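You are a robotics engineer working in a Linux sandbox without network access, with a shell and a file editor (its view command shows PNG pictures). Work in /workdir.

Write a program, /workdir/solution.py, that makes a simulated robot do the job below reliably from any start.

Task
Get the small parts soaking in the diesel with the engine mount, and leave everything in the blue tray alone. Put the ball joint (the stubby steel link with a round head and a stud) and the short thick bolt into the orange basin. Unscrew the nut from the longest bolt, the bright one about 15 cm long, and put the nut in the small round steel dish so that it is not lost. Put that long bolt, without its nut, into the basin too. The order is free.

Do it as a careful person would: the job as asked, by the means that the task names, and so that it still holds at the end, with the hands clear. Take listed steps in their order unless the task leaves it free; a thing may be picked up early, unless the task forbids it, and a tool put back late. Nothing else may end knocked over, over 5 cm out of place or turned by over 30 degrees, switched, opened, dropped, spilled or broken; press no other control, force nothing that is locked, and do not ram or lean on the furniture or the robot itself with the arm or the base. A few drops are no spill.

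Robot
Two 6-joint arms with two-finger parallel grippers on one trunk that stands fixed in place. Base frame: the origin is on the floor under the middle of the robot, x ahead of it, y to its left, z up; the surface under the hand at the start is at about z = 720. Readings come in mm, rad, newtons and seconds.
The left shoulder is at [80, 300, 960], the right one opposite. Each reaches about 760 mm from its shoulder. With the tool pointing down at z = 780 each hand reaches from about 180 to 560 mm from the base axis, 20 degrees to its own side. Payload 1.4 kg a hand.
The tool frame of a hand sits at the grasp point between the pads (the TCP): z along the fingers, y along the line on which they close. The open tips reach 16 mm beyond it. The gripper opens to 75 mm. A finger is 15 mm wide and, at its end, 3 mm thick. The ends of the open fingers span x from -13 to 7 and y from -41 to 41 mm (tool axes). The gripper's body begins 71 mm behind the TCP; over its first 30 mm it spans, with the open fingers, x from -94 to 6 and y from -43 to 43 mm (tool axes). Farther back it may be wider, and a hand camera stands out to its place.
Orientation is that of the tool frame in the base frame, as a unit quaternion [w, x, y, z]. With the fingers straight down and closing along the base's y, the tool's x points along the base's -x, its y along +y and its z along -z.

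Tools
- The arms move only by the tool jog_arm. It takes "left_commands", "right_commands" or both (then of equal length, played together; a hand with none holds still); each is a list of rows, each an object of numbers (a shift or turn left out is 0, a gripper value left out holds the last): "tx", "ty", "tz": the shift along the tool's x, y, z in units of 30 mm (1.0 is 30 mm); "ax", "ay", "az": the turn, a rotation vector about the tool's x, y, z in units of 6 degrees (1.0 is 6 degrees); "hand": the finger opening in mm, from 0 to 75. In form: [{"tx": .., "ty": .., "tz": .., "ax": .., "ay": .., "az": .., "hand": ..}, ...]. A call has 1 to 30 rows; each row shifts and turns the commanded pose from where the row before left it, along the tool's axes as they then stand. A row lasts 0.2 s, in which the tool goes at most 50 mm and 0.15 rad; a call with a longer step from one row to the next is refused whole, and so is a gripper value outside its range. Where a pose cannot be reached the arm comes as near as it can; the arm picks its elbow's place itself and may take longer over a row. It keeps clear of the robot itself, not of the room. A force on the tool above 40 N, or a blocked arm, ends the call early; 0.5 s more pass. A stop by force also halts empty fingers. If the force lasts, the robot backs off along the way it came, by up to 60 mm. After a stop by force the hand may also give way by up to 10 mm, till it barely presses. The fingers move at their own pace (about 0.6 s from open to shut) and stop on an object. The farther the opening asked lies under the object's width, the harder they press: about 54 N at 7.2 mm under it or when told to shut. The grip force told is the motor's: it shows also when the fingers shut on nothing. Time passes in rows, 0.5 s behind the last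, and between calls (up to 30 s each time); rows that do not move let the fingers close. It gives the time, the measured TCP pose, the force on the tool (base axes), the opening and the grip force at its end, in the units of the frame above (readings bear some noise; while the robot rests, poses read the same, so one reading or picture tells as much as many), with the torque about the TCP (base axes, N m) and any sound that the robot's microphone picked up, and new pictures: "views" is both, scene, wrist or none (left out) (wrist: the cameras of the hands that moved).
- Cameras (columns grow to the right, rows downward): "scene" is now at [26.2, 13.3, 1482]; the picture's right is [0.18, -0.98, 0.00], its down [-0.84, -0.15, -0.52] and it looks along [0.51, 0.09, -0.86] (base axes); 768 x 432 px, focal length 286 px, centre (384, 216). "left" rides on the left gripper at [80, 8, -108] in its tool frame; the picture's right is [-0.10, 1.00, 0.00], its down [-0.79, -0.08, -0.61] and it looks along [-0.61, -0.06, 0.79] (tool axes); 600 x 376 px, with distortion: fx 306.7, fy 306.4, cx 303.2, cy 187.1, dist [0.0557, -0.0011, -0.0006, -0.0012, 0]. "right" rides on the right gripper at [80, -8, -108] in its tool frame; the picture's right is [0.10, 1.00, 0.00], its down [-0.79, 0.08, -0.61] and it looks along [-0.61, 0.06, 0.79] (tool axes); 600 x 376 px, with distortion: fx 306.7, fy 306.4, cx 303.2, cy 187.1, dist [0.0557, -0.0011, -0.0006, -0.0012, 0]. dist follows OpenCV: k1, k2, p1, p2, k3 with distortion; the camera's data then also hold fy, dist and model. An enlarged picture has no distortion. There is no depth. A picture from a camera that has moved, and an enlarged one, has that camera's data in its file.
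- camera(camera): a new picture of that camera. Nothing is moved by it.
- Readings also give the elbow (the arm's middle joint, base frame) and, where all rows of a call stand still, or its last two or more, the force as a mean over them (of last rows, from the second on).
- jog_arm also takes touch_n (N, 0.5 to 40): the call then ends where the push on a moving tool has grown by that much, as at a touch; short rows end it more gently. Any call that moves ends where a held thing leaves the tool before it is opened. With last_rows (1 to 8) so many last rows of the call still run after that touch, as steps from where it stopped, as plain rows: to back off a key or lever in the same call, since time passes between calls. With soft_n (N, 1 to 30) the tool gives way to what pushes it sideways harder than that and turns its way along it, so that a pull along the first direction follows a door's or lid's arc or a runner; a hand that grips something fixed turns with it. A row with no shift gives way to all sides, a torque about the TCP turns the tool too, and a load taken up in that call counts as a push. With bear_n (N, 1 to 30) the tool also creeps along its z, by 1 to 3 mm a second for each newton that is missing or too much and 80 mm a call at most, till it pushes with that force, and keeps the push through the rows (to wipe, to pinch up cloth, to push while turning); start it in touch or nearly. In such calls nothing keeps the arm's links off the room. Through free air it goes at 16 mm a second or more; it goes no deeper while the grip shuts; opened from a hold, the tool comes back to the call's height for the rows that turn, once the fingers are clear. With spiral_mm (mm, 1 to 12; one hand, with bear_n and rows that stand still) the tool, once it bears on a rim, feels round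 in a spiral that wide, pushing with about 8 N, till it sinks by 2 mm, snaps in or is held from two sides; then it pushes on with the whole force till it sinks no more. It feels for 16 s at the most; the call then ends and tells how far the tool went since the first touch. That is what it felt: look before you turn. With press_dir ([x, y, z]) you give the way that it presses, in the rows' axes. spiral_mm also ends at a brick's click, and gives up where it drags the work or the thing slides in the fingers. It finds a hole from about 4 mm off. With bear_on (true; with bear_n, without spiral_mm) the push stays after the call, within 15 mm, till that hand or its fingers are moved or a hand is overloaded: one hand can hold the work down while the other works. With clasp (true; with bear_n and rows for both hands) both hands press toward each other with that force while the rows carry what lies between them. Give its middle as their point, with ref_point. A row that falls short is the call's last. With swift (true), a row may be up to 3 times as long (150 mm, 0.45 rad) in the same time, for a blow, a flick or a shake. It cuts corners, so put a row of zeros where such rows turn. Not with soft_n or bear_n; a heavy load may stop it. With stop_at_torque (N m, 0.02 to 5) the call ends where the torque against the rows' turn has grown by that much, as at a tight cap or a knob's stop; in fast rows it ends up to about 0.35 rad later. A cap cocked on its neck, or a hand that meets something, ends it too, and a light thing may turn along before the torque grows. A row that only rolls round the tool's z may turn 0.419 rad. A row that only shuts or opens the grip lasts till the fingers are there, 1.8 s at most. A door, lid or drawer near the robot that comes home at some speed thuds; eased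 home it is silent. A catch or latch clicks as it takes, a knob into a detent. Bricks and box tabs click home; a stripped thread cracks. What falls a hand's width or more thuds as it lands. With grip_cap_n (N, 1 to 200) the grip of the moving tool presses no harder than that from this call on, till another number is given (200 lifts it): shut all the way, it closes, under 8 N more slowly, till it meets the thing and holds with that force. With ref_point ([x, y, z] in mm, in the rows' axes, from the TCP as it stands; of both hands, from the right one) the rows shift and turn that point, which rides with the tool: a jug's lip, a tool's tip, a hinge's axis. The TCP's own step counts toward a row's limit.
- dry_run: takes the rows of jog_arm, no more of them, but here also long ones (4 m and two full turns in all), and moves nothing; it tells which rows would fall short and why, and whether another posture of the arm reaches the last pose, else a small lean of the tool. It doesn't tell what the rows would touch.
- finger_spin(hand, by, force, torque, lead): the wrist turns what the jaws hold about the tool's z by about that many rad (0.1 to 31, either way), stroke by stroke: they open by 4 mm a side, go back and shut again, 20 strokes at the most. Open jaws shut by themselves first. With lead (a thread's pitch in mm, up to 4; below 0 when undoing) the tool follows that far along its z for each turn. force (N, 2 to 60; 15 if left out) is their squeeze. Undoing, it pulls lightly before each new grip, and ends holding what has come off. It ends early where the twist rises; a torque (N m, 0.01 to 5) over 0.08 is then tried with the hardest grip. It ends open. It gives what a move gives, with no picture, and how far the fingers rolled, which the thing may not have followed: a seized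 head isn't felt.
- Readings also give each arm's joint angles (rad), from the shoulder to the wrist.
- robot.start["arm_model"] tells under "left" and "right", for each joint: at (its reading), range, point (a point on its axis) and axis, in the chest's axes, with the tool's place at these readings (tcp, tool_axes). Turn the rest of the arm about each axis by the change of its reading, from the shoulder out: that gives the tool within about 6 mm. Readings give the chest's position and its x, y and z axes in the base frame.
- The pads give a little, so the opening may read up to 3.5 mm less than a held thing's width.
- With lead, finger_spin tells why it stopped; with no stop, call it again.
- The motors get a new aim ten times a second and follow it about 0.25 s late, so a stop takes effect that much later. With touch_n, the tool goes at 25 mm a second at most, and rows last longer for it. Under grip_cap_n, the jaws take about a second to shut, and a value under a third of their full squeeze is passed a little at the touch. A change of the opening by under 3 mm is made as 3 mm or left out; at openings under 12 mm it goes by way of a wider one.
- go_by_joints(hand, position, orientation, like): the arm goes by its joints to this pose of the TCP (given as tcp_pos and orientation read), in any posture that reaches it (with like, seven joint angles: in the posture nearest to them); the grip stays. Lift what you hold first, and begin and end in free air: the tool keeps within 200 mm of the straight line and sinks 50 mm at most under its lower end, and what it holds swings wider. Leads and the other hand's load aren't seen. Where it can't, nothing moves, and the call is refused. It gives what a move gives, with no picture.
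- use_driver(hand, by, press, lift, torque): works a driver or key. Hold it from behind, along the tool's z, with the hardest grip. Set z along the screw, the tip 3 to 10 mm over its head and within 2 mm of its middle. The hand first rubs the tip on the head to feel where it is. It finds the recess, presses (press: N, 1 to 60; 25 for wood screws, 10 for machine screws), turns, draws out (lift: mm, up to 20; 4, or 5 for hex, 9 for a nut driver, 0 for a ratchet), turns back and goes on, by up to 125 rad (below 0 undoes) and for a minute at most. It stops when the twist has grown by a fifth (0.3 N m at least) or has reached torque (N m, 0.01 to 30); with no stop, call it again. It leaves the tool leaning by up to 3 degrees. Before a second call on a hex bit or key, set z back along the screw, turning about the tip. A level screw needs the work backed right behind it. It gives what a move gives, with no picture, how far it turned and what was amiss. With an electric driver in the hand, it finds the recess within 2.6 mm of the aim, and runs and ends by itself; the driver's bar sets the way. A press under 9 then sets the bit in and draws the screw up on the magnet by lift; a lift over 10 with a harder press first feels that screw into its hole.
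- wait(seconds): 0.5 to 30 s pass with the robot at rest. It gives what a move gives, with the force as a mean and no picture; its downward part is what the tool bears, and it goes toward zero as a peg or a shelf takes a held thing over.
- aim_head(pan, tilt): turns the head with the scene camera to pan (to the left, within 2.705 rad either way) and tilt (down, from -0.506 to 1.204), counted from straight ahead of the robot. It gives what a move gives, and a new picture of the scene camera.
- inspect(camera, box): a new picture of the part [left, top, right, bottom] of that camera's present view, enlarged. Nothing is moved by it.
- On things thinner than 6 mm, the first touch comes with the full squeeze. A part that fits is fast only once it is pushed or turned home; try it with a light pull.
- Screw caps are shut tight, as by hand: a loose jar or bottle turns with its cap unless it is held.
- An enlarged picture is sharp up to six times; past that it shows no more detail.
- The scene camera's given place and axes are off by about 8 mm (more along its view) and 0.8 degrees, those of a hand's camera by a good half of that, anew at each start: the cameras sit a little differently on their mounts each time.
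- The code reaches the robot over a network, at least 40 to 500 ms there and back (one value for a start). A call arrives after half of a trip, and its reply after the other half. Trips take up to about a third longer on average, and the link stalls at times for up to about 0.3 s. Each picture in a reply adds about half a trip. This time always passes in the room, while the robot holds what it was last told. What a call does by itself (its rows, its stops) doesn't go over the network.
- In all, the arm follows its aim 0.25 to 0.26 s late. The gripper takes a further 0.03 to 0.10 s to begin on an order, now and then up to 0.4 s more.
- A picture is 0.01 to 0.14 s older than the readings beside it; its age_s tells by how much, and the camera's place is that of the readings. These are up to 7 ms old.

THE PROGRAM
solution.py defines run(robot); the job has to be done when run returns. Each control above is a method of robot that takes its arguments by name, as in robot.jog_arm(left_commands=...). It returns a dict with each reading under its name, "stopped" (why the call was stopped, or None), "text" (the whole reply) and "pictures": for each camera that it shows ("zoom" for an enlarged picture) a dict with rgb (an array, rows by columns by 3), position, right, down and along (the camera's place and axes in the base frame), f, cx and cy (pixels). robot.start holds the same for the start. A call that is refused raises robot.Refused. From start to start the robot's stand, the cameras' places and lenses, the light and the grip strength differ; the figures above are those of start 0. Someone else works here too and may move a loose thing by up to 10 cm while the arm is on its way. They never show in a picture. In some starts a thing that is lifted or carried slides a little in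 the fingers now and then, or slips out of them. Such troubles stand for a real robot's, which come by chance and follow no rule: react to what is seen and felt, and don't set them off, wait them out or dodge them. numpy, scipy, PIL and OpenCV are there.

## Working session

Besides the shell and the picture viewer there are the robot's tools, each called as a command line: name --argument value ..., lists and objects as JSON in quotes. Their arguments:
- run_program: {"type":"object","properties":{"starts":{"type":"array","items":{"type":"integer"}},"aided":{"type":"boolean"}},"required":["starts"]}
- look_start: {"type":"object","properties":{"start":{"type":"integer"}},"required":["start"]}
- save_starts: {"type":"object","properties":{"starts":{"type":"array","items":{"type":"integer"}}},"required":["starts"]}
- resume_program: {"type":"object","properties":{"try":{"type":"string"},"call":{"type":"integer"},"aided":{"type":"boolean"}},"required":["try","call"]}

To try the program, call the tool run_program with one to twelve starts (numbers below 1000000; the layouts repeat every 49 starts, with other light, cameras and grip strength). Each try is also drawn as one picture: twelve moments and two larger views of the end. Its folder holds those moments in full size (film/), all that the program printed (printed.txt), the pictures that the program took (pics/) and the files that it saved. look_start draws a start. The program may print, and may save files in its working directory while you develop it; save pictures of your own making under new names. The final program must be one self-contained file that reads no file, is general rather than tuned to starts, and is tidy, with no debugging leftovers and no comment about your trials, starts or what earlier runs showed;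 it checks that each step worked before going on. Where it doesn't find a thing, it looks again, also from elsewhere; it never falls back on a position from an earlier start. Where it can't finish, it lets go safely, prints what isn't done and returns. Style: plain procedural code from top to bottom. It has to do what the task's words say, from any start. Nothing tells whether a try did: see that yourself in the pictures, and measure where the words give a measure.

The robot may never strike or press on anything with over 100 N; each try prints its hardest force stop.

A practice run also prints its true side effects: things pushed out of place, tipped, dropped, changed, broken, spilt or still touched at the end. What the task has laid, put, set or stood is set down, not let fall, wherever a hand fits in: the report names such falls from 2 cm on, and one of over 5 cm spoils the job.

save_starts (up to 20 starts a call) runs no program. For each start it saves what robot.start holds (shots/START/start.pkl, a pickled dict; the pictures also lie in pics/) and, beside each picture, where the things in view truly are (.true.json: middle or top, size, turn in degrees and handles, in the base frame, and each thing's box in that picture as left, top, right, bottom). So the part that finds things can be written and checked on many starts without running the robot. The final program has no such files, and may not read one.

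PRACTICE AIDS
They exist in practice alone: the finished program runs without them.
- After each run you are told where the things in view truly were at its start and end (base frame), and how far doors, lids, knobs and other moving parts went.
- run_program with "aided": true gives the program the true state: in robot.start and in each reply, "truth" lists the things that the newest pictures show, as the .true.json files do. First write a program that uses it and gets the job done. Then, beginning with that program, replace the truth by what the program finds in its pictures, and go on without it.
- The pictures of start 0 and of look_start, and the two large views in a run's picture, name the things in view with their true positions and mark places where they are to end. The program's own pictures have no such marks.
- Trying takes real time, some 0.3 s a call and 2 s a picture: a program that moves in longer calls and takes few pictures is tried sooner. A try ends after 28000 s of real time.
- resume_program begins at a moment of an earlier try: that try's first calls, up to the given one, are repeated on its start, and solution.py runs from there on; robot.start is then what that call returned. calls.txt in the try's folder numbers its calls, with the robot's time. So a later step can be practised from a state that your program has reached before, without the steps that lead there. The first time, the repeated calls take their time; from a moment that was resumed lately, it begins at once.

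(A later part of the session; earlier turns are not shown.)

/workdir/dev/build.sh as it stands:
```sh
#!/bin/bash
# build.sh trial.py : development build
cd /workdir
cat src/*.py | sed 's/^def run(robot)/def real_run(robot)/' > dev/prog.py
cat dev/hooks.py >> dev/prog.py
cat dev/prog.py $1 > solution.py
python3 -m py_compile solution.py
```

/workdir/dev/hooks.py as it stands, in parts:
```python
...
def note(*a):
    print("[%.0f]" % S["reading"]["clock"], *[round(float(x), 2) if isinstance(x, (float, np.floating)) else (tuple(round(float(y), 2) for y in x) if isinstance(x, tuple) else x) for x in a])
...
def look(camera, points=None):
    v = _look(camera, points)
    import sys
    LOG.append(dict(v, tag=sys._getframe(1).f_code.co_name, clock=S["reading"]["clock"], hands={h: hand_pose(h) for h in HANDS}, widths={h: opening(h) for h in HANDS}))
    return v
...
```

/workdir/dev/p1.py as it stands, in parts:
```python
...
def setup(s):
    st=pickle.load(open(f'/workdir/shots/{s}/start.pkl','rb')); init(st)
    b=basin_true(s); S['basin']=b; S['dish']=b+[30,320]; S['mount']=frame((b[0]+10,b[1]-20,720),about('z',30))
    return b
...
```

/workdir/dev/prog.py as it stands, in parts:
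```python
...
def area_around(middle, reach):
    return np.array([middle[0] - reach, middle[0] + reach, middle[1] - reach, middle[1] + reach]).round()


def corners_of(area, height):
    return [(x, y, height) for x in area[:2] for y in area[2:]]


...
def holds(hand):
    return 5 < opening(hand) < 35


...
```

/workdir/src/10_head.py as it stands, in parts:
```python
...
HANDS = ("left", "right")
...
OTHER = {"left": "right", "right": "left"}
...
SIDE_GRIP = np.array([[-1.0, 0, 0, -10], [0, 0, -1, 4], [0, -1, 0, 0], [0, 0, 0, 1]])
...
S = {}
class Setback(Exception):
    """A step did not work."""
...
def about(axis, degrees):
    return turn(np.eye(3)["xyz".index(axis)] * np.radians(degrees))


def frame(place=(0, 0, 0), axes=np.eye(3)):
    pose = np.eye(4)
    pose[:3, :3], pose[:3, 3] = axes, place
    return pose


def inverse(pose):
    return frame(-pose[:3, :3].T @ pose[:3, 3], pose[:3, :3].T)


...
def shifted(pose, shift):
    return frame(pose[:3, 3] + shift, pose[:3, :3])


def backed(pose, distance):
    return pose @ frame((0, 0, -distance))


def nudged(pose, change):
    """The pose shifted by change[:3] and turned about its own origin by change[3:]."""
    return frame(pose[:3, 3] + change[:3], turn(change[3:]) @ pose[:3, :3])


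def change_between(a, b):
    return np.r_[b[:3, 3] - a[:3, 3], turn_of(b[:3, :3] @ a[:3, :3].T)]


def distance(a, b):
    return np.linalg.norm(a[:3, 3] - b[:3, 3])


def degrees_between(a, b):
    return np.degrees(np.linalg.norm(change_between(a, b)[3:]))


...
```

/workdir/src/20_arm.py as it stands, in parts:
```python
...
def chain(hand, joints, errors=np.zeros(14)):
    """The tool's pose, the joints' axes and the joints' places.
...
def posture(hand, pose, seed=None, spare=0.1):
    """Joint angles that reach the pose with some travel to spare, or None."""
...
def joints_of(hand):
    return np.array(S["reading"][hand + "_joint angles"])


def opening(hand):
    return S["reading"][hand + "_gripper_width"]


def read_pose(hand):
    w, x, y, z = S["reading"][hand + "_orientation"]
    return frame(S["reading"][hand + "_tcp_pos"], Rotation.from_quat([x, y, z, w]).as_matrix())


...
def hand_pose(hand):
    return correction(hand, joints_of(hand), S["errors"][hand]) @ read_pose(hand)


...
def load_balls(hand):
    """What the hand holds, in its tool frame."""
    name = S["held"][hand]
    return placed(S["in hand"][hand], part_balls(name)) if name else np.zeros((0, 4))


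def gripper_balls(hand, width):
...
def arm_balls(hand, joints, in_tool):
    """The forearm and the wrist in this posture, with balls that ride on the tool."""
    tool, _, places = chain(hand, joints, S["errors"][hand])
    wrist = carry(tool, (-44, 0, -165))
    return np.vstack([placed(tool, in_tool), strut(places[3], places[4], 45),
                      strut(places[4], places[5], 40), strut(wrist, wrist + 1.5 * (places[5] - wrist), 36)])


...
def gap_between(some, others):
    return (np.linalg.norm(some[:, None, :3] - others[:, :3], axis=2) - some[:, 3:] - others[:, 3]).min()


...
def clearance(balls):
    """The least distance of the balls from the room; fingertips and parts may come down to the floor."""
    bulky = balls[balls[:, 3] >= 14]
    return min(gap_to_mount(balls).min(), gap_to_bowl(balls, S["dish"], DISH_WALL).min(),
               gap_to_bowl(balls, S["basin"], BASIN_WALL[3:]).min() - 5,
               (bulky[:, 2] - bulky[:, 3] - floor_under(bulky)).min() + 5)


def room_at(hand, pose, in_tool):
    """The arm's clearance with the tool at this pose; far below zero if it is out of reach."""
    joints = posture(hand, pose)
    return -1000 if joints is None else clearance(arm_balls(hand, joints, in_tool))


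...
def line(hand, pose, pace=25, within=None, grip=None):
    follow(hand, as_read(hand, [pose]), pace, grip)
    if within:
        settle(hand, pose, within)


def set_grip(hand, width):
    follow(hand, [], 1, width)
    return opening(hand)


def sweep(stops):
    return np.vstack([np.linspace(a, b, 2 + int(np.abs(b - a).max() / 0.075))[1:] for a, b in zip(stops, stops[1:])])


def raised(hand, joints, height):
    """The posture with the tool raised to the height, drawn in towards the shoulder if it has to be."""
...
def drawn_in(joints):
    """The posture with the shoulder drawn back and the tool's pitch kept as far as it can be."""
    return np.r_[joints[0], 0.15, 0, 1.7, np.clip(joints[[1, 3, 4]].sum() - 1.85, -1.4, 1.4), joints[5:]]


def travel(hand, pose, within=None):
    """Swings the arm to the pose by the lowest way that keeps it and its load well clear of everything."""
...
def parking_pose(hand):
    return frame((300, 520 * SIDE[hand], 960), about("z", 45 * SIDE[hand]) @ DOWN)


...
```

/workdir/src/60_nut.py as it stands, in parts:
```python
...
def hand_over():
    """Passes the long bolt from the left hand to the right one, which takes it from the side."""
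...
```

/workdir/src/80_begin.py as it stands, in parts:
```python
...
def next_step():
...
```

```bash
cd /workdir; cat src/50_handle.py src/60_nut.py
```

```text
# ---------------------------------------------------------------- taking and setting down

def holds(hand):
    return 5 < opening(hand) < 35


def plan_grasp(hand, name, lying):
    """The best way to grip the lying part across its axis: its merit and the tool's pose."""
    spot, fingers = carry(lying, (PARTS[name]["grip"], 0, 0)), gripper_balls(hand, 36)
    tips, options = np.array([(x, y, TIP) for x in (-5, 6) for y in (-9, 9)]), []
    swings = range(0, 360, 30) if name == "nut" else (0, 180)
    for swing, pitch, lean in product(swings, (0, 12, 24, 36, 48, -15, -30), (0, 10, -10, 20, -20)):
        axes = about("z", heading(lying[:, 0]) + swing) @ about("x", 180 + lean) @ about("y", -pitch)
        grasp = backed(frame(spot, axes), (carry(frame(spot, axes), tips)[:, 2].min() - BENCH - 0.5) / axes[2, 2])
        cost = 0.15 * abs(pitch) + 0.4 * abs(lean) + 12 * (swing == 180 and name != "nut")
        options.append((min(clearance(placed(grasp, fingers)), 22) - cost, cost, grasp))
    best = (-1000, None)
    for hope, cost, grasp in sorted(options, key=lambda option: -option[0]):
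        if hope > best[0]:
            merit = min(room_at(hand, grasp, fingers), room_at(hand, backed(grasp, 60), fingers), 22) - cost
            if merit > max(best[0], 3 - cost):
                best = (merit, grasp)
    note("grasp", hand, name, best[0], None if best[1] is None else best[1][:3, 2])
    return best


def take(hand, name, lying, grasp):
    """Takes up a lying part, after a last look at it from close by."""
    set_grip(hand, 36)
    travel(hand, backed(grasp, 60), within=3)
    score, seen = find_part(name, [look(hand)], area_around(lying[:2, 3], 110), like=lying)
    if score < 0.3 or distance(seen, lying) > 10 or degrees_between(seen, lying) > 15:
        note("WRIST CHECK FAILED")
    line(hand, backed(grasp, 15), within=1.2)
    line(hand, grasp, pace=5)
    set_grip(hand, 0)
    note("gripped", name, opening(hand), change_between(hand_pose(hand), grasp)[:3])
    if not holds(hand):
        line(hand, backed(grasp, 60), grip=36)
        raise Setback("the %s hand missed the %s" % (hand, name))
    S["held"][hand], S["in hand"][hand] = name, inverse(grasp) @ lying
    line(hand, shifted(grasp, (5, 0, 22)), pace=8)


def plan_release(hand, spots, yaws):
    """The best way to lay the held part at one of the spots (x, y, cost): the tool's pose and its way out."""
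    name = S["held"][hand]
    in_tool = np.vstack([gripper_balls(hand, opening(hand) + 14), load_balls(hand)])
    from_middle = inverse(S["in hand"][hand] @ frame(PARTS[name]["middle"]))
    pitches, options = (0, 2, -2) if name in ("long bolt", "bare bolt") else (0, 15, -15, 30, -30), []
    for yaw, pitch, roll in product(yaws, pitches, range(0, 360, 10)):
        turned = frame(axes=about("z", yaw) @ about("y", pitch) @ about("x", roll)) @ from_middle
        if turned[2, 2] > -0.45:
            continue
        for x, y, cost in spots:
            balls = placed(shifted(turned, (x, y, 0)), in_tool)
            level = (floor_under(balls) + balls[:, 3] - balls[:, 2]).max() + 1.5
            gap = min(clearance(balls + [0, 0, level, 0]), 18)
            options.append((gap - cost - 0.7 * level - 6 * turned[2, 2], gap, shifted(turned, (x, y, level))))
    for merit, gap, tool in sorted(options, key=lambda option: -option[0]):
        if gap > 4 and room_at(hand, tool, in_tool) > gap - 3:
            for away in unit(np.outer((0, 1, 4), UP) - tool[:3, 2]):
                if min(room_at(hand, shifted(tool, step * away), in_tool) for step in (30, 60, 90)) > gap - 3:
                    note("release", hand, name, "gap", gap, "middle", carry(tool @ inverse(from_middle), (0, 0, 0)),
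                         "axis", (tool @ inverse(from_middle))[:3, 0], "z", tool[:3, 2], "away", away)
                    return tool, away
    raise Setback("the %s hand has no way to set the %s down" % (hand, name))


def set_down(hand, tool, away):
    """Lowers the held part from the start of its way in, lets go and comes out again."""
    name = S["held"][hand]
    line(hand, shifted(tool, 15 * away), pace=15, within=1.5)
    line(hand, tool, pace=5)
    if not holds(hand):
        raise Setback("the %s is no longer in the %s hand" % (name, hand))
    note("at release", change_between(hand_pose(hand), tool)[:3])
    set_grip(hand, opening(hand) + 14)
    S["last seen"][name], S["held"][hand] = held_pose(hand), None
    line(hand, shifted(tool, 90 * away), pace=12)


def put_in_basin(hand):
    name, planned_for = S["held"][hand], None
    for _ in range(4):
        if not (find_basin() or find_basin()):
            raise Setback("the basin is not to be seen")
        if S["basin"] is planned_for:
            set_down(hand, tool, away)
            S["to do"].remove(name)
            return
        planned_for = S["basin"]
        spots = [(*carry(S["mount"], (*np.add(SOAKING_PLACES[name], shift), 0))[:2], 0.5 * np.hypot(*shift))
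                 for shift in ((0, 0), (-6, 0), (-14, 0), (-4, 12), (-4, -12))]
        turns = (90, -90, 84, -84, 96, -96) if name == "bare bolt" else range(0, 360, 15)
        tool, away = plan_release(hand, spots, heading(S["mount"][:, 0]) + np.array(turns))
        travel(hand, shifted(tool, 90 * away), within=4)
    raise Setback("the basin keeps moving")


def put_in_dish(hand):
    for _ in range(4):
        planned_for = S["dish"]
        inward = unit(S["model"][hand]["point"][0][:2] - planned_for)
        tool, away = plan_release(hand, [(*(planned_for + shift * inward), 0.1 * abs(shift)) for shift in (0, 15, -15)],
                                  range(0, 360, 15))
        travel(hand, shifted(tool, 90 * away), within=4)
        if not (find_dish(hand, area_around(planned_for, 200)) or find_dish("scene", area_around(planned_for, 200))):
            raise Setback("the dish is not to be seen")
        if np.linalg.norm(S["dish"] - planned_for) < 10:
            set_down(hand, tool, away)
            S["to do"].remove("nut")
            return
    raise Setback("the dish keeps moving")


def put_back(hand):
    """Lays the held part on the free bench, where both hands reach it, its tip towards the robot if it can be."""
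    spots = [(*(S["work"] + shift), 0.05 * np.hypot(*shift)) for shift in product((10, 40), (0, -50, 50))]
    tool, away = plan_release(hand, spots, range(105, 256, 15))
    travel(hand, shifted(tool, 90 * away), within=4)
    set_down(hand, tool, away)


# ---------------------------------------------------------------- the long bolt and its nut

def hand_over():
    """Passes the long bolt from the left hand to the right one, which takes it from the side."""
    giving = np.vstack([gripper_balls("left", 36), load_balls("left")])
    taking, options = gripper_balls("right", 60), []
    for shift, height, yaw, lean in product(product((15, 45), (20, -20, 60, -60)), (830, 855, 880), (135, 150), (0, 15, -15)):
        bolt = frame((*(S["work"] + shift), height), about("z", yaw))
        left, right = bolt @ frame(axes=about("x", lean)) @ inverse(S["in hand"]["left"]), bolt @ SIDE_GRIP
        gap = min(room_at("right", backed(right, 70), taking), 35)
        if gap > 10:
            gap = min(gap, room_at("right", right, taking), room_at("left", left, giving), room_at("left", backed(left, 50), giving))
            options.append((gap - 0.1 * height - 0.1 * abs(lean) - 0.03 * np.hypot(*shift), gap, left, right))
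    _, gap, left, right = max(options, key=lambda option: option[0], default=(0, 0, None, None))
    if gap < 10:
        raise Setback("there is no place to pass the bolt")
    note("handover", gap, right[:3, 3], right[:3, 2], left[:3, 2])
    travel("left", left, within=1.5)
    set_grip("right", 60)
    travel("right", backed(right, 70), within=3)
    right = hand_pose("left") @ inverse(left) @ right
    line("right", right, pace=12, within=1.5)
    look("right"); look("scene", corners_of(area_around(right[:2, 3], 130), right[2, 3]))
    set_grip("right", 0)
    note("passed", opening("right"), change_between(hand_pose("right"), right)[:3])
    if not 6 < opening("right") < 12:
        line("right", backed(right, 70), grip=60)
        raise Setback("the right hand missed the bolt")
    S["held"], S["in hand"]["right"] = {"left": None, "right": S["held"]["left"]}, inverse(SIDE_GRIP)
    line("left", backed(left, 50), grip=36)
    if not holds("right"):
        raise Setback("the bolt was lost as it was passed")


def over_nut(bolt, along, roll):
    """The left tool's pose on the bolt's axis, facing its tip."""
    return bolt @ frame((along, 0, 0), about("y", -90) @ about("z", 180 + roll))


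def plan_unscrewing():
    """Where the right hand is to hold the bolt, tip up, and the roll at which the left hand's strokes begin."""
    holding, turning = np.vstack([gripper_balls("right", 10), load_balls("right")]), gripper_balls("left", 38)
    options = []
    for shift, height, yaw, tilt in product(product((15, 45), (20, -20, 60, -60)), (845, 865, 885), (135, 150), (10, 20, 30)):
        bolt = frame((*(S["work"] + shift), height), about("z", yaw) @ about("y", tilt - 90))
        gap = min(room_at("right", bolt @ SIDE_GRIP, holding), 32)
        options.append((gap - 0.1 * height - 0.1 * tilt - 0.03 * np.hypot(*shift), gap, bolt))
    for _, gap, bolt in sorted(options, key=lambda option: -option[0]):
        for first in (75, 60, 90, 45) if gap > 15 else ():
            poses = [over_nut(bolt, along, first - roll) for along in (45, 135) for roll in (-10, 90, 190)]
            if all(room_at("left", pose, turning) > 20 for pose in poses):
                note("unscrew at", gap, bolt[:3, 3], bolt[:3, 0], first)
                return bolt, first
    raise Setback("there is no place to unscrew the nut")


def left_on_bolt():
    """The left tool's place in the frame of the bolt that the right hand holds."""
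    return carry(inverse(held_pose("right")), hand_pose("left")[:3, 3])


def centre_on_grip(roll, before=None):
    """Corrects where the bolt is taken to be by where the shut left hand has been drawn."""
    across, closing = over_nut(np.eye(4), 0, roll)[:3, :2].T
    shift = (left_on_bolt() @ closing) * closing
    if before is not None:
        shift += ((left_on_bolt() + before) @ across / 2) * across
    S["in hand"]["right"] = S["in hand"]["right"] @ frame(0.7 * shift)


def feel_for_nut(roll):
    """Pinches its way down the thread until the fingertips meet the nut.  Gives the place on the bolt to grip it from."""
    for along in range(94, 48, -5):
        line("left", over_nut(held_pose("right"), along, roll), pace=10, within=1.5, grip=38)
        width = set_grip("left", 7)
        note("feel", along, width, left_on_bolt())
        if width > 8.5:
            centre_on_grip(roll)
        if width > NUT_WIDTH - 3.5:
            return left_on_bolt()[0] - 8
    line("left", over_nut(held_pose("right"), 130, roll), grip=38)
    raise Setback("the nut was not felt on the bolt")


def roll_left(start, end, first_roll, last_roll, grip, before=(), after=()):
    """One half turn of the left hand about the bolt, with straight moves to other places on the bolt around it."""
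    marks = [*((along, first_roll) for along in before), *np.linspace((start, first_roll), (end, last_roll), 9)[1:],
             *((along, last_roll) for along in after)]
    follow("left", as_read("left", [over_nut(held_pose("right"), *mark) for mark in marks]), 8, grip, swift=True)


def unscrew():
    """Turns the nut off in half turns.  A light pull behind each tells whether it has come free."""
    bolt, first = plan_unscrewing()
    park("left")
    travel("right", bolt @ SIDE_GRIP, within=2)
    set_grip("left", 38)
    travel("left", over_nut(held_pose("right"), 130, first), within=3)
    look("left"); look("scene", corners_of(area_around(bolt[:2, 3], 130), bolt[2, 3]))
    along, last = feel_for_nut(first), first - 180
    line("left", over_nut(held_pose("right"), along, first), pace=10, grip=38)
    look("left")
    for stroke in range(60):
        settle("left", over_nut(held_pose("right"), along, first), 2.5)
        before = left_on_bolt()
        roll_left(along, along + THREAD_PITCH / 2, first, last, NUT_WIDTH - 3, after=[along + 14])
        along += THREAD_PITCH / 2
        if stroke % 6 == 0 or left_on_bolt()[0] - before[0] > 3.5: note(stroke, before - [along, 0, 0], left_on_bolt() - [before[0], 0, 0], opening("left"), opening("right"), S["in hand"]["right"][:3, 3])
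        if not holds("right"):
            raise Setback("the bolt has left the right hand")
        if opening("left") < NUT_WIDTH - 2:
            line("left", over_nut(held_pose("right"), along + 14, last), grip=38)
            roll_left(along + 14, 110, last, first, 38)
            along = feel_for_nut(first)
            line("left", over_nut(held_pose("right"), along, first), pace=10, grip=38)
            continue
        if left_on_bolt()[0] - before[0] > 5:
            line("left", over_nut(held_pose("right"), along + 28, last), pace=8)
            if left_on_bolt()[0] - before[0] > 16:
                break
        centre_on_grip(last, before)
        line("left", over_nut(held_pose("right"), along, last), pace=15)
        roll_left(along, along, last, first, 38)
    else:
        line("left", over_nut(held_pose("right"), 130, first))
        raise Setback("the nut does not come off")
    note("off after", stroke + 1)
    S["held"], S["in hand"]["left"] = {"left": "nut", "right": "bare bolt"}, frame((0, 0, 7), about("x", 180))
    S["to do"][:1] = ["bare bolt", "nut"]
    line("left", over_nut(held_pose("right"), along + 55, last), grip=5)
    look("left")
```

```bash
cd /workdir; cat src/80_begin.py dev/hooks.py dev/full.py
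```

```text
# ---------------------------------------------------------------- the job

def begin(robot):
    """Reads the robot's own data, clears the head camera's view, finds the vessels and calibrates."""
    start = robot.start
    S.update(robot=robot, reading=start, chest=np.array(start["chest position"], float), head_error=np.zeros(6),
             model={hand: {key: np.array(value, float) for key, value in start["arm_model"][hand].items()} for hand in HANDS},
             errors={hand: np.zeros(14) for hand in HANDS}, held=dict.fromkeys(HANDS),
             lens={camera: view_from(picture) for camera, picture in start["pictures"].items()})
    S["aim"] = {hand: read_pose(hand) for hand in HANDS}
    S["eye"] = {hand: inverse(read_pose(hand)) @ S["lens"][hand]["pose"] for hand in HANDS}
    for hand in HANDS:
        follow(hand, as_read(hand, [shifted(hand_pose(hand), 70 * UP), parking_pose(hand)]), 45)
    S["lens"]["scene"] = view_from(act("aim_head", pan=0.0, tilt=1.0)["pictures"]["scene"])
    find_vessels()
    S["tiles"] = survey()
    calibrate(S["tiles"])
    del S["basin"]
    find_vessels()


def find_vessels():
    if not any(find_basin() for _ in range(3)):
        raise Setback("the basin with the engine mount was not found")
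    if not any(find_dish("scene", np.array([400, 950, y, y + 650])) for y in (0, -650, -325)):
        raise Setback("the dish was not found")


def fetch(name):
    lying = locate(name)
    if lying is None:
        raise Setback("the %s was not found" % name)
    S["last seen"][name] = lying
    S.setdefault("work", lying[:2, 3])
    for hand in HANDS if name in ("long bolt", "nut") else HANDS[::-1]:
        merit, grasp = plan_grasp(hand, name, lying)
        if grasp is not None:
            return take(hand, name, lying, grasp)
    raise Setback("neither hand can reach the %s" % name)


def next_step():
    left, right = S["held"]["left"], S["held"]["right"]
    if right in SOAKING_PLACES:
        put_in_basin("right")
        park("right")
    elif left == "nut":
        put_in_dish("left")
    elif right == "long bolt":
        unscrew()
    elif left in ("long bolt", "bare bolt"):
        hand_over()
    elif left or right:
        put_back("left" if left else "right")
    else:
        fetch(S["to do"][0])


def run(robot):
    S.clear()
    S.update({"to do": ["long bolt", "ball joint", "short bolt"], "in hand": {}, "last seen": {}})
    begin(robot)
    checkpoint("cal")
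    setbacks = 0
    while S["to do"] and setbacks < 1:
        try:
            next_step()
            checkpoint("s%d" % CALLS[0])
        except Setback as setback:
            print(setback)
            setbacks += 1
            look("scene"); look("left"); look("right")
    for hand in HANDS:
        if not S["held"][hand]:
            park(hand)
    print("not done", S["to do"])


# ======== development hooks
import pickle, time
np.set_printoptions(precision=2, suppress=True, linewidth=170)
LOG = []
def note(*a):
    print("[%.0f]" % S["reading"]["clock"], *[round(float(x), 2) if isinstance(x, (float, np.floating)) else (tuple(round(float(y), 2) for y in x) if isinstance(x, tuple) else x) for x in a])
_look = look
def look(camera, points=None):
    v = _look(camera, points)
    import sys
    LOG.append(dict(v, tag=sys._getframe(1).f_code.co_name, clock=S["reading"]["clock"], hands={h: hand_pose(h) for h in HANDS}, widths={h: opening(h) for h in HANDS}))
    return v
def checkpoint(name):
    d = {k: v for k, v in S.items() if k not in ("robot",) and (k != "tiles" or name == "cal")}
    d["lens"] = {k: dict(v, rgb=np.zeros(v["rgb"].shape[:2] + (0,))) for k, v in d["lens"].items()}
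    d["reading"] = {k: v for k, v in d["reading"].items() if k != "pictures"}
    pickle.dump(d, open("S_%s.pkl" % name, "wb")); note("checkpoint", name, "calls", CALLS[0])
CALLS = [0]
def count_calls(robot):
    class P:
        def __getattr__(s, k):
            a = getattr(robot, k)
            if not callable(a) or k == "Refused": return a
            def f(**kw):
                CALLS[0] += 1
                r = a(**kw)
                if r.get("truth"): TRUTH.update({t["name"]: t for t in r["truth"]})
                if r.get("stopped"): print("   STOPPED", k, r["stopped"])
                if "sound" in r.get("text", "") or "heard" in r.get("text", ""): print("   SOUND", [l for l in r["text"].split("\n") if "sound" in l or "heard" in l])
                return r
            return f
    return P()
TRUTH = {}
def restore(robot, path):
    S.update(pickle.load(open(path, "rb"))); S["robot"] = robot
def dump():
    for l in LOG:
        l["rgb"] = cv2.imencode(".jpg", l["rgb"], [1, 97])[1]; l["free"] = cv2.imencode(".png", l["free"])[1]
    pickle.dump(LOG, open("log.pkl", "wb"))
def run(robot):
    t = time.time(); c = time.process_time()
    try: trial(count_calls(robot))
    finally:
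        dump(); print("real", round(time.time() - t), "cpu", round(time.process_time() - c))
def trial(robot): real_run(robot)
```

```bash
cd /workdir; dev/build.sh dev/full.py
```

```text
(no output)
```

run_program --starts '[0,1]' --aided true

```text
start 0: the program ran to its end; ended at 162 s after 81 calls; force stops 0; side effects: long bolt is still touched; picture: runs/018_start0/film.png
truly, at the start (base frame, mm): ball joint middle [406.0, -353.0, 730.0], turned -90.0 degrees; wash basin middle [590.0, -100.0, 789.0], turned -90.0 degrees; thick short bolt middle [339.0, -270.0, 727.0], turned -90.0 degrees; longest bolt middle [377.0, 170.0, 728.0], turned -90.0 degrees; ball stud middle [429.0, -384.0, 732.0], turned to -0.0 degrees (shut 0.0, open 22.0); wash rag middle [549.0, -191.0, 733.0], its own corners [[520.0, -219.0, 750.0], [582.0, -220.0, 740.0], [579.0, -161.0, 724.0], [518.0, -160.0, 729.0]], 96% lying open; steel parts dish middle [620.0, 220.0, 741.0], turned -90.0 degrees; emery paper middle [528.0, -73.0, 734.0], its own corners [[520.0, -102.0, 724.0], [559.0, -70.0, 724.0], [533.0, -43.0, 724.0], [495.0, -76.0, 730.0]], 83% lying open; engine mount middle [637.0, -97.0, 793.0], turned 120.0 degrees; stud nut middle [630.0, -60.0, 832.0], turned 120.0 degrees; mount bracket middle [600.0, 596.0, 745.0], turned -90.0 degrees
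truly, at the end (base frame, mm): ball joint middle [406.0, -353.0, 730.0], turned -90.0 degrees; wash basin middle [590.0, -100.0, 789.0], turned -90.0 degrees; thick short bolt middle [339.0, -270.0, 727.0], turned -90.0 degrees; longest bolt middle [421.0, 232.0, 879.0], turned -136.0 degrees; bolt nut middle [387.0, 266.0, 880.0], turned -136.0 degrees; steel parts dish middle [620.0, 220.0, 741.0], turned -90.0 degrees; ball stud middle [429.0, -384.0, 732.0], turned to -0.0 degrees (shut 0.0, open 22.0); emery paper middle [528.0, -73.0, 734.0], its own corners [[520.0, -102.0, 724.0], [559.0, -70.0, 724.0], [533.0, -43.0, 724.0], [495.0, -76.0, 730.0]], 83% lying open; engine mount middle [637.0, -97.0, 793.0], turned 120.0 degrees; wash rag middle [549.0, -191.0, 733.0], its own corners [[520.0, -219.0, 750.0], [582.0, -220.0, 740.0], [579.0, -161.0, 724.0], [518.0, -160.0, 729.0]], 96% lying open; mount bracket middle [600.0, 596.0, 745.0], turned -90.0 degrees; big nut middle [869.0, 221.0, 729.0], turned -70.0 degrees
truly, parts that move: ball stud turns from 0 (shut) to 22 (open) degrees: -0 at the start, -0 to -0 on the way, -0 at the end
[6] basin [ 582 -107] 0.84 0.41
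[6] mount 0.92 [  5. -19.] 30.0
[6] dish scene [608 205] 0.58
[11] travel left 1 44.43 [240, 89]
[15] travel left 1 45.94 [91, 132]
[19] travel left 1 83.45 [135, 140]
[25] travel left 1 80.17 [137, 126]
[34] travel left 1 79.43 [124, 144]
[39] travel left 1 64.93 [141, 110]
[43] travel left 1 64.35 [109, 239]
[48] travel right 1 44.4 [241, 89]
[51] travel right 1 46.34 [91, 132]
[55] travel right 1 84.34 [134, 140]
[61] travel right 1 80.45 [138, 126]
[70] travel right 1 77.96 [123, 144]
[76] travel right 1 64.93 [140, 110]
[80] travel right 6 5.0 [110, 36]
[89] travel right 6 15.46 [40, 239]
[97] basin [ 589 -100] 0.85 0.59
[97] mount 0.96 [ 10. -17.] 30.0
[97] dish scene [619 220] 0.68
[97] checkpoint cal calls 55
[97] long bolt score 0.89 at [377.  170.  728.5] yaw 180.0 roll 0 next 0.83
[97] grasp left long bolt 20.2 [ 0.21  0.   -0.98]
[135] travel left 1 5.0 [241, 32]
[140] long bolt score 0.73 at [380.  169.  728.5] yaw 180.0 roll 0 next 0
[151] gripped long bolt 8.4 [-2.02  0.11 -2.01]
[152] checkpoint s73 calls 73
[152] handover 22.44 [426.24 220.1  880.  ] [0.71 0.71 0.  ] [ 0.15 -0.15 -0.98]
[152] travel left 2 0.38 [27, 75]
[161] travel right 9 -42.24 [236, 32]
there is no clear way for the right hand
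not done ['long bolt', 'ball joint', 'short bolt']
real 261 cpu 51

start 1: the program ran to its end; ended at 174 s after 77 calls; force stops 0; side effects: long bolt is still touched; picture: runs/018_start1/film.png
truly, at the start (base frame, mm): ball joint middle [456.0, -253.0, 730.0], turned -90.0 degrees; wash basin middle [640.0, 0.0, 789.0], turned -90.0 degrees; thick short bolt middle [389.0, -170.0, 727.0], turned -90.0 degrees; longest bolt middle [427.0, 270.0, 728.0], turned -90.0 degrees; bolt nut middle [378.0, 270.0, 728.0], turned -90.0 degrees; ball stud middle [479.0, -284.0, 732.0], turned to -0.0 degrees (shut 0.0, open 22.0); steel parts dish middle [670.0, 320.0, 741.0], turned -90.0 degrees; wash rag middle [599.0, -91.0, 733.0], its own corners [[570.0, -119.0, 750.0], [632.0, -120.0, 740.0], [629.0, -61.0, 724.0], [568.0, -60.0, 729.0]], 96% lying open; emery paper middle [578.0, 27.0, 734.0], its own corners [[570.0, -2.0, 724.0], [609.0, 30.0, 724.0], [583.0, 57.0, 724.0], [545.0, 24.0, 730.0]], 83% lying open; engine mount middle [687.0, 3.0, 793.0], turned 120.0 degrees
truly, at the end (base frame, mm): ball joint middle [456.0, -253.0, 730.0], turned -90.0 degrees; wash basin middle [640.0, 0.0, 789.0], turned -90.0 degrees; thick short bolt middle [389.0, -170.0, 727.0], turned -90.0 degrees; longest bolt middle [444.0, 327.0, 878.0], turned -135.0 degrees; bolt nut middle [410.0, 361.0, 878.0], turned -135.0 degrees; steel parts dish middle [670.0, 320.0, 741.0], turned -90.0 degrees; emery paper middle [578.0, 27.0, 734.0], its own corners [[570.0, -2.0, 724.0], [609.0, 30.0, 724.0], [583.0, 57.0, 724.0], [545.0, 24.0, 730.0]], 83% lying open; engine mount middle [687.0, 3.0, 793.0], turned 120.0 degrees; ball stud middle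 [479.0, -284.0, 732.0], turned to -0.0 degrees (shut 0.0, open 22.0); wash rag middle [599.0, -91.0, 733.0], its own corners [[570.0, -119.0, 750.0], [632.0, -120.0, 740.0], [629.0, -61.0, 724.0], [568.0, -60.0, 729.0]], 96% lying open
truly, parts that move: ball stud turns from 0 (shut) to 22 (open) degrees: -0 at the start, -0 to -0 on the way, -0 at the end
[6] basin [625   5] 0.79 0.38
[6] mount 0.92 [  5. -19.] 30.0
[6] dish scene [648 319] 0.64
[12] travel left 1 44.38 [240, 89]
[15] travel left 1 45.16 [90, 139]
[21] travel left 1 80.38 [139, 126]
[31] travel left 1 79.34 [124, 144]
[36] travel left 1 64.91 [139, 110]
[41] travel left 6 5.0 [110, 36]
[50] travel left 6 16.72 [41, 239]
[61] travel right 1 44.39 [241, 89]
[64] travel right 1 46.49 [91, 139]
[70] travel right 1 80.42 [139, 126]
[80] travel right 1 79.87 [125, 144]
[85] travel right 1 64.91 [140, 110]
[90] travel right 6 5.0 [109, 36]
[100] travel right 6 16.96 [40, 239]
[110] basin [640   0] 0.79 0.63
[110] mount 0.97 [ 10. -18.] 30.0
[110] dish scene [669 320] 0.68
[110] checkpoint cal calls 55
[110] long bolt score 0.83 at [427.  270.  728.5] yaw 180.0 roll 0 next 0.78
[110] grasp left long bolt 20.2 [ 0.21  0.   -0.98]
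[150] travel left 1 5.0 [236, 33]
[154] long bolt score 0.72 at [430.  270.  728.5] yaw 180.0 roll 0 next 0
[164] gripped long bolt 8.4 [ 1.83  0.38 -1.09]
[166] checkpoint s71 calls 71
[166] handover 35 [446.24 320.1  880.  ] [0.71 0.71 0.  ] [ 0.15 -0.15 -0.98]
[166] travel left 1 2.64 [22, 88]
[173] travel right 9 -39.46 [238, 40]
there is no clear way for the right hand
not done ['long bolt', 'ball joint', 'short bolt']
real 268 cpu 53
```

```bash
ls /workdir/runs | tail -3
```

```text
017_start1
018_start0
018_start1
```

```bash
cd /workdir; cat dev/off.py dev/p1.py dev/p3.py; ls runs/018_start1
```

```text
import sys; sys.path.insert(0,'/workdir/dev')
import prog
from prog import *
import json,glob
def note(*a): print(*[round(float(x),2) if isinstance(x,(float,np.floating)) else x for x in a])
prog.note=note
def save(im,f='/tmp/m.png'): cv2.imwrite(f,cv2.cvtColor(im,cv2.COLOR_RGB2BGR) if im.ndim==3 else im)
def rundir(n,s=None): return sorted(glob.glob(f'/workdir/runs/{n:03d}_start{"*" if s is None else s}'))[0]
def loadlog(d):
    L=pickle.load(open(d+'/log.pkl','rb'))
    for l in L:
        l['rgb']=cv2.imdecode(l['rgb'],1); l['free']=cv2.imdecode(l['free'],0)
    return L
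def gam(im,g=0.7): return (255*(im/255.)**g).astype(np.uint8)
def grid(ims,cols,scale=1,f='/tmp/m.png'):
    from mont import mont
    mont([cv2.cvtColor(i,cv2.COLOR_RGB2BGR) for i in ims],cols,f,scale)
def label(l,i):
    im=gam(l['rgb'],0.8).copy(); cv2.putText(im,f"{i} {l['tag']} {l['clock']:.0f}",(5,15),0,0.5,(255,255,0),1); return im
def basin_true(s):
    return np.array([t for t in json.load(open(f'/workdir/shots/{s%49}/pics/000_scene.true.json'))['things'] if t['name']=='wash basin'][0]['centre'][:2])
def init(st):
    S.update(reading=st, chest=np.array(st["chest position"], float), head_error=np.zeros(6),
             model={hand: {key: np.array(value, float) for key, value in st["arm_model"][hand].items()} for hand in HANDS},
             errors={hand: np.zeros(14) for hand in HANDS}, held=dict.fromkeys(HANDS), lying={},
             lens={camera: view_from(picture) for camera, picture in st["pictures"].items()})
    S["eye"] = {hand: inverse(read_pose(hand)) @ S["lens"][hand]["pose"] for hand in HANDS}
from off import *
import time
def setup(s):
    st=pickle.load(open(f'/workdir/shots/{s}/start.pkl','rb')); init(st)
    b=basin_true(s); S['basin']=b; S['dish']=b+[30,320]; S['mount']=frame((b[0]+10,b[1]-20,720),about('z',30))
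    return b
def apart(a,b): return (np.linalg.norm(a[:,None,:3]-b[:,:3],axis=2)-a[:,3:]-b[:,3]).min()
if __name__=='__main__':
  for s in range(6):
    b=setup(s)
    # handover
    res=[]
    for dx,dy in ((-190,250),(-170,270),(-200,200),(-150,300)):
      for z in (790,820,850,880):
        for yaw in (125,135,145,155):
          for el in (0,15,30):
            B=frame((b[0]+dx,b[1]+dy,z),about('z',yaw))
            L=B@frame((-42,0,10),np.diag([1,-1,-1]))
            R=B@frame((0,0,0),about('x',-el))@frame((0,5,0),np.array([[-1,0,0],[0,0,-1],[0,-1,0]]).T)
            qL,qR=posture('left',L),posture('right',R)
            if qL is None or qR is None: continue
            a,c=arm_balls('left',qL,10),arm_balls('right',qR,30)
            res.append((round(min(clearance(a),clearance(c))),round(apart(a,c)),dx,dy,z,yaw,el,qR.round(2)))
    res.sort(key=lambda r:-min(r[0],40)+0.1*r[4])
    print(s,b,len(res))
    for r in res[:4]: print('   ',r)
from p1 import *
for s in range(6):
    b=setup(s); t=time.time(); print('---',s,b); S['in hand']={}; S['work']=b+[-213,270]
    def held(hand,name,lying):
        m,g=plan_grasp(hand,name,lying); S['held'][hand]=name; S['in hand'][hand]=inverse(g)@lying
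    def rel(name):
        S['reading']['right_gripper_width']=9 if name!='ball joint' else 16
        spots = [(*carry(S["mount"], (*np.add(SOAKING_PLACES[name], shift), 0))[:2], 0.5 * np.hypot(*shift)) for shift in ((0, 0), (-6, 0), (-14, 0), (-4, 12), (-4, -12))]
        turns = (90, -90, 84, -84, 96, -96) if name == "bare bolt" else range(0, 360, 15)
        try: plan_release('right', spots, heading(S["mount"][:, 0]) + np.array(turns))
        except Setback as e: print(e)
    held('left','long bolt',frame((*S['work'],728.5),about('z',180)))
    def stop(*a,**k): raise Setback('x')
    prog.travel=stop
    try: hand_over()
    except Setback as e: print(e,round(time.time()-t))
    S['held']['right']='long bolt'; S['in hand']['right']=inverse(SIDE_GRIP); plan_unscrewing(); print(round(time.time()-t))
    S['held']['right']='bare bolt'; rel('bare bolt')
    held('right','short bolt',frame((*(b+[-251,-170]),727),about('z',180))); rel('short bolt')
    held('right','ball joint',frame((*(b+[-161,-252]),731),about('z',180))); rel('ball joint')
    S['held']['left']='nut'; S['in hand']['left']=frame((0,0,7),about('x',180)); S['reading']['left_gripper_width']=16
    try: put_in_dish('left')
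    except Setback as e: print(e,round(time.time()-t))
S_cal.pkl
S_s71.pkl
calls.txt
film
film.png
log.pkl
pics
printed.txt
solution.py
```

View /workdir/runs/018_start1/film.png

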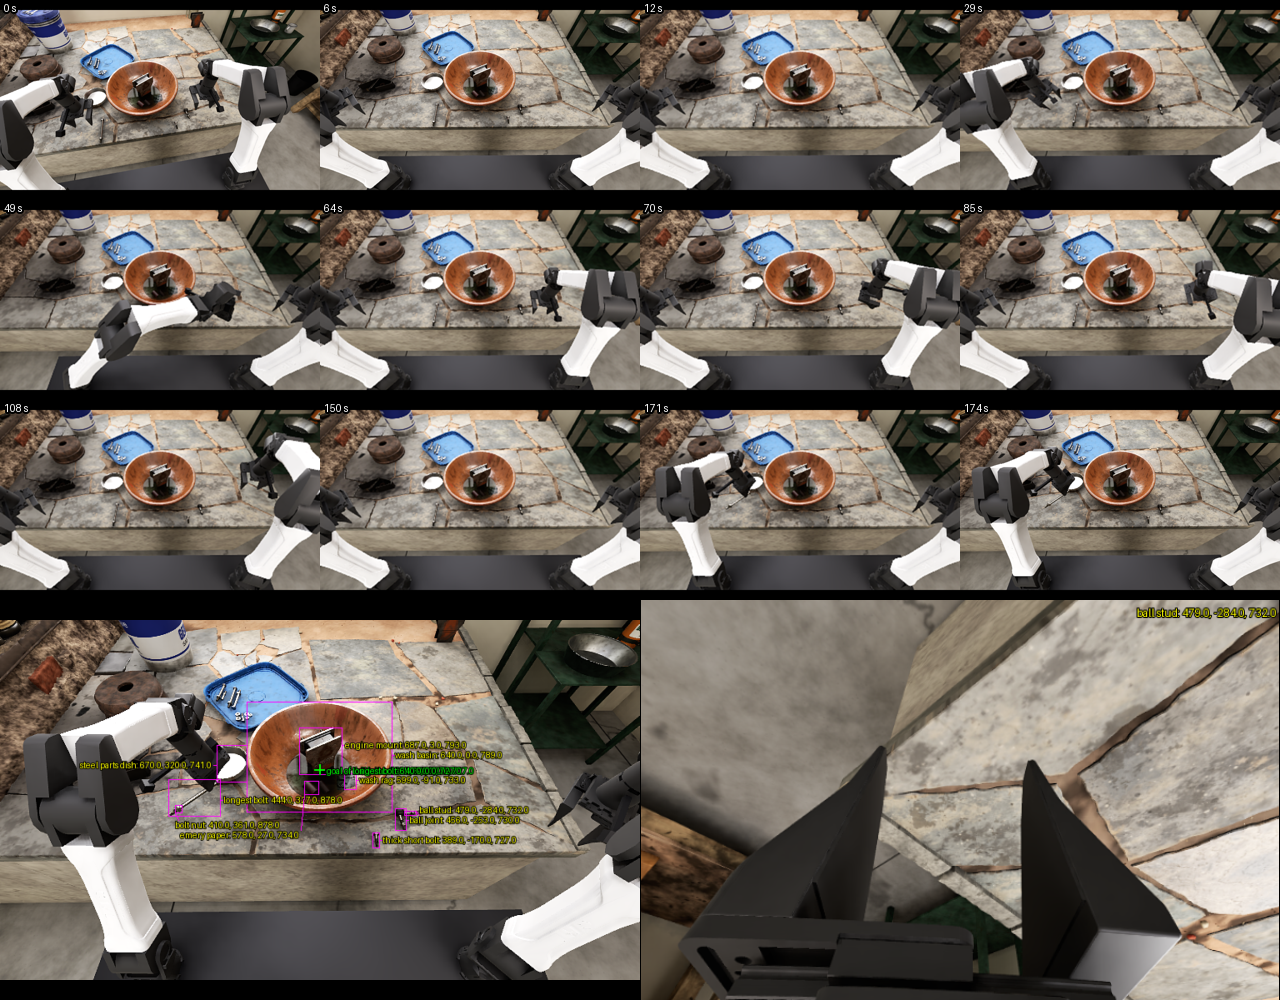

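```bash
cd /workdir; cat > dev/fake.py <<'E'
from p1 import *
import sys
WID={'long bolt':8.4,'bare bolt':8.4,'short bolt':8.4,'ball joint':15,'nut':16.5}
def fake(s, rng=None):
    b=setup(s); S['reading']=dict(S['reading']); S['reading']['clock']=0
    S.update({"to do": ["long bolt", "ball joint", "short bolt"], "in hand": {}, "last seen": {}})
    S['aim']={h:read_pose(h) for h in HANDS}
    W={'long bolt':frame((*(b+[-213,270]),728.5),about('z',180)),'short bolt':frame((*(b+[-251,-170]),727),about('z',180)),'ball joint':frame((*(b+[-161,-252]),731),about('z',180))}
    def follow(hand,poses,pace,grip=None,swift=False):
        q=joints_of(hand); a=read_pose(hand)
        for p in poses:
            n=int(max(distance(a,p)/30,degrees_between(a,p)/8))+1
            for k in range(1,n+1):
                q2=posture(hand,nudged(a,change_between(a,p)*k/n),q,0.0)
                if q2 is None: print('   !!! unreachable on path',hand,p[:3,3]); continue
                q=q2
            a=p
        S['reading'][hand+'_joint angles']=q; S['reading'][hand+'_tcp_pos']=a[:3,3]
        x,y,z,w=Rotation.from_matrix(a[:3,:3]).as_quat(); S['reading'][hand+'_orientation']=[w,x,y,z]; S['aim'][hand]=a
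        if grip is not None:
            S['reading'][hand+'_gripper_width']=max(grip,WID.get(S['held'][hand],8.4) if grip!=14 and grip!=7 else 16.5)
    prog.follow=follow
    prog.look=lambda *a,**k:None
    prog.find_basin=lambda:True; prog.find_dish=lambda *a:True
    prog.find_part=lambda name,*a,**k:(0.9,W[name])
    prog.survey=lambda:None
    for h in HANDS: follow(h,[parking_pose(h)],1)
    return b,W
if __name__=='__main__':
  for s in map(int,sys.argv[1:]):
    b,W=fake(s); print('-----',s,b); t=time.time()
    try:
        while S['to do']: next_step()
    except Setback as e: print('SETBACK',e)
    print(time.time()-t)
E
cd dev; python3 fake.py 0
```

```text
----- 0 [ 590. -100.]
grasp left long bolt 20.2 [ 0.21  0.   -0.98]
travel left 1 5.0 [239, 33]
gripped long bolt 8.4 [ 0.05 -0.05  0.03]
handover 35 [396.24 220.1  880.  ] [0.71 0.71 0.  ] [ 0.15 -0.15 -0.98]
travel left 1 0.89 [27, 88]
travel right 9 -45.19 [239, 41]
SETBACK there is no clear way for the right hand
1.8283967971801758
```

```bash
cd /workdir/dev; cat > t1.py <<'E'
from fake import *
b,W=fake(0)
def dbg(hand,pose,within=None):
    if hand=='left': return T(hand,pose,within)
    start, end, other = joints_of(hand), posture(hand, pose, spare=0.03), OTHER[hand]
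    print(start,end)
    in_tool, other_tool = (np.vstack([gripper_balls(h, opening(h)), load_balls(h)]) for h in (hand, other))
    other_arm = arm_balls(other, joints_of(other), other_tool)
    for height, tuck in [(0, 0), (940, 0),(1020, 0), (940, 1), (0, 1)]:
        over = [raised(hand, joints, height) for joints in (start, end)]
        way = sweep([start, over[0], *[drawn_in(joints) for joints in over * tuck], over[1], end])
        print(height,tuck)
        for q in way[::3]:
            balls=arm_balls(hand,q,in_tool); print('  ',chain(hand,q)[0][:3,3].round(),round(clearance(balls)),round(gap_between(balls,other_arm)))
    raise Setback
T=prog.travel; prog.travel=dbg
try:
    while 1: next_step()
except Setback: pass
E
python3 t1.py
```

```text
grasp left long bolt 20.2 [ 0.21  0.   -0.98]
travel left 1 5.0 [239, 33]
gripped long bolt 8.4 [ 0.05 -0.05  0.03]
handover 35 [396.24 220.1  880.  ] [0.71 0.71 0.  ] [ 0.15 -0.15 -0.98]
travel left 1 0.89 [27, 88]
[-0.75  0.38  0.    1.45  1.31  1.57  0.04] [ 1.23  0.96  0.    2.02 -1.41  2.01 -1.57]
0 0
   [ 300. -520.  960.] 270 541
   [ 360. -511.  928.] 222 527
   [ 420. -488.  901.] 163 508
   [ 478. -449.  879.] 95 485
   [ 528. -395.  862.] 28 427
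   [ 567. -328.  849.] -10 360
   [ 590. -252.  842.] 22 289
   [ 597. -170.  839.] 5 214
   [584. -87. 841.] -5 144
   [554.  -8. 846.] -9 83
   [506.  62. 854.] -19 28
   [444. 119. 864.] -2 23
   [372. 161. 876.] 36 25
940 0
   [ 300. -520.  960.] 270 541
   [ 360. -508.  932.] 221 525
   [ 421. -481.  909.] 160 505
   [ 478. -438.  892.] 93 479
   [ 527. -380.  881.] 28 414
   [ 564. -308.  875.] 8 341
   [ 583. -227.  875.] 43 263
   [ 584. -141.  879.] 19 184
   [565. -55. 887.] 15 110
   [525.  24. 899.] 12 42
   [469.  92. 913.] 18 10
   [399. 145. 929.] 64 3
   [347. 172. 920.] 78 24
1020 0
   [ 291. -511.  981.] 276 535
   [ 288. -492. 1011.] 277 521
   [ 349. -481.  988.] 227 509
   [ 411. -454.  970.] 172 494
   [ 468. -409.  957.] 113 444
   [ 517. -349.  951.] 65 372
   [ 551. -274.  950.] 74 296
   [ 566. -190.  954.] 85 217
   [ 561. -102.  962.] 69 137
   [534. -17. 973.] 97 64
   [488.  60. 988.] 85 32
   [ 423.  124. 1003.] 117 2
   [ 347.  171. 1020.] 161 21
   [349. 178. 950.] 101 16
   [347. 171. 880.] 56 41
940 1
   [ 300. -520.  960.] 270 541
   [ 268. -491.  969.] 269 522
   [ 299. -475.  968.] 239 507
   [ 366. -450.  970.] 188 494
   [ 431. -402.  982.] 137 435
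   [ 484. -331. 1003.] 114 353
   [ 518. -241. 1032.] 151 270
   [ 525. -140. 1067.] 186 192
   [ 502.  -38. 1108.] 220 119
   [ 448.   55. 1152.] 247 63
   [ 370.  130. 1196.] 301 23
   [ 346.  168. 1169.] 289 -9
   [ 352.  185. 1104.] 239 -24
   [ 353.  189. 1040.] 180 26
   [351. 182. 978.] 124 24
   [347. 172. 920.] 78 24
0 1
   [ 300. -520.  960.] 270 541
   [ 268. -491.  969.] 269 522
   [ 299. -475.  968.] 239 507
   [ 366. -450.  970.] 188 494
   [ 431. -402.  982.] 137 435
   [ 484. -331. 1003.] 114 353
   [ 518. -241. 1032.] 151 270
   [ 525. -140. 1067.] 186 192
   [ 502.  -38. 1108.] 220 119
   [ 448.   55. 1152.] 247 63
   [ 370.  130. 1196.] 301 23
   [ 347.  170. 1170.] 291 -11
   [ 354.  191. 1106.] 243 -31
   [ 358.  201. 1041.] 182 21
   [357. 198. 977.] 125 22
   [352. 185. 917.] 78 22
   [347. 171. 880.] 56 41
```

```bash
cd /workdir; python3 - <<'E'
import re
s=open('src/60_nut.py').read()
a=s.index('def hand_over'); b=s.index('def over_nut')
s=s[:a]+'''def hand_over():
    """Passes the long bolt from the left hand into the right one, which takes it from the side."""
    giving = np.vstack([gripper_balls("left", 36), load_balls("left")])
    taking, options = gripper_balls("right", 60), []
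    for shift, height, yaw, lean in product(product((15, 45), (20, -20, 60, -60)), (830, 855, 880), (135, 150), (0, 15, -15)):
        bolt = frame((*(S["work"] + shift), height), about("z", yaw))
        left, right = bolt @ frame(axes=about("x", lean)) @ inverse(S["in hand"]["left"]), bolt @ SIDE_GRIP
        gap = min(room_at("right", right, taking), 35)
        if gap > 10:
            poses = left, backed(left, 50), shifted(left, 110 * right[:3, 2])
            gap = min(gap, *[room_at("left", pose, giving) for pose in poses])
            options.append((gap - 0.1 * height - 0.1 * abs(lean) - 0.03 * np.hypot(*shift), gap, left, right))
    _, gap, left, right = max(options, key=lambda option: option[0], default=(0, 0, None, None))
    if gap < 10:
        raise Setback("there is no place to pass the bolt")
    note("handover", gap, right[:3, 3], right[:3, 2], left[:3, 2])
    waiting = shifted(left, 110 * right[:3, 2])
    travel("left", waiting, within=3)
    set_grip("right", 60)
    travel("right", right, within=2)
    left = hand_pose("right") @ inverse(right) @ left
    line("left", left, pace=12, within=1.5)
    look("right"); look("scene", corners_of(area_around(right[:2, 3], 130), right[2, 3]))
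    set_grip("right", 0)
    note("passed", opening("right"), change_between(hand_pose("right"), right)[:3])
    if not 6 < opening("right") < 12:
        set_grip("right", 60)
        line("left", waiting)
        raise Setback("the right hand missed the bolt")
    S["held"], S["in hand"]["right"] = {"left": None, "right": S["held"]["left"]}, inverse(SIDE_GRIP)
    line("left", backed(left, 50), grip=36)
    if not holds("right"):
        raise Setback("the bolt was lost as it was passed")


'''+s[b:]
open('src/60_nut.py','w').write(s)
E
dev/build.sh dev/full.py; cd dev; sed -i 's/S\[.reading.\]\[hand+._gripper_width.\]=max(grip,.*/S["reading"][hand+"_gripper_width"]=max(grip,WID.get(S["held"][hand],8.4) if grip!=14 and grip!=7 else 16.5)/' fake.py; python3 fake.py 0 1 2 3 4 5 | grep -v "^gripped\|^at rel\|^feel\|^0 "
```

```text
----- 0 [ 590. -100.]
grasp left long bolt 20.2 [ 0.21  0.   -0.98]
travel left 1 5.0 [239, 33]
handover 35 [396.24 220.1  830.  ] [0.71 0.71 0.  ] [ 0.15 -0.15 -0.98]
travel left 1 2.69 [27, 65]
travel right 9 -19.25 [239, 38]
SETBACK there is no clear way for the right hand
1.8544921875
----- 1 [640.   0.]
grasp left long bolt 20.2 [ 0.21  0.   -0.98]
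travel left 1 5.0 [239, 33]
handover 33.89 [396.24 220.1  830.  ] [0.71 0.71 0.  ] [ 0.15 -0.15 -0.98]
travel left 3 3.19 [27, 44]
travel right 9 -19.33 [239, 36]
SETBACK there is no clear way for the right hand
1.8021636009216309
----- 2 [590. -50.]
grasp left long bolt 20.2 [ 0.21  0.   -0.98]
travel left 1 5.0 [239, 33]
handover 18.56 [396.24 220.1  880.  ] [0.71 0.71 0.  ] [ 0.15 -0.15 -0.98]
travel left 2 3.36 [27, 87]
travel right 9 -0.35 [239, 19]
passed 8.4 [0.01 0.01 0.  ]
unscrew at 32 [392. 190. 865.] [-0.12  0.12  0.98] 75
travel left 6 12.42 [29, 226]
travel right 7 6.49 [19, 33]
travel left 1 0.44 [239, 41]
off after 1
release right bare bolt gap 14.39 middle [571.42 -86.5  740.78] axis [-0.5   0.87 -0.03] z [ 0.31  0.14 -0.94] away [-0.31 -0.14  0.94]
travel right 9 -53.92 [33, 52]
SETBACK there is no clear way for the right hand
4.075005531311035
----- 3 [690. -50.]
grasp left long bolt 20.2 [ 0.21  0.   -0.98]
travel left 1 5.0 [239, 33]
handover 35 [396.24 180.1  830.  ] [0.71 0.71 0.  ] [ 0.15 -0.15 -0.98]
travel left 1 2.2 [27, 67]
travel right 9 -14.54 [239, 55]
SETBACK there is no clear way for the right hand
2.107365846633911
----- 4 [ 640. -100.]
grasp left long bolt 20.2 [ 0.21  0.   -0.98]
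travel left 1 5.0 [239, 33]
handover 35 [396.24 180.1  830.  ] [0.71 0.71 0.  ] [ 0.15 -0.15 -0.98]
travel left 1 4.35 [27, 83]
travel right 9 -14.53 [239, 55]
SETBACK there is no clear way for the right hand
2.054964303970337
----- 5 [640. -50.]
grasp left long bolt 20.2 [ 0.21  0.   -0.98]
travel left 1 5.0 [239, 33]
handover 35 [396.24 180.1  830.  ] [0.71 0.71 0.  ] [ 0.15 -0.15 -0.98]
travel left 3 2.99 [27, 51]
travel right 9 -14.55 [239, 39]
SETBACK there is no clear way for the right hand
2.0205602645874023
```

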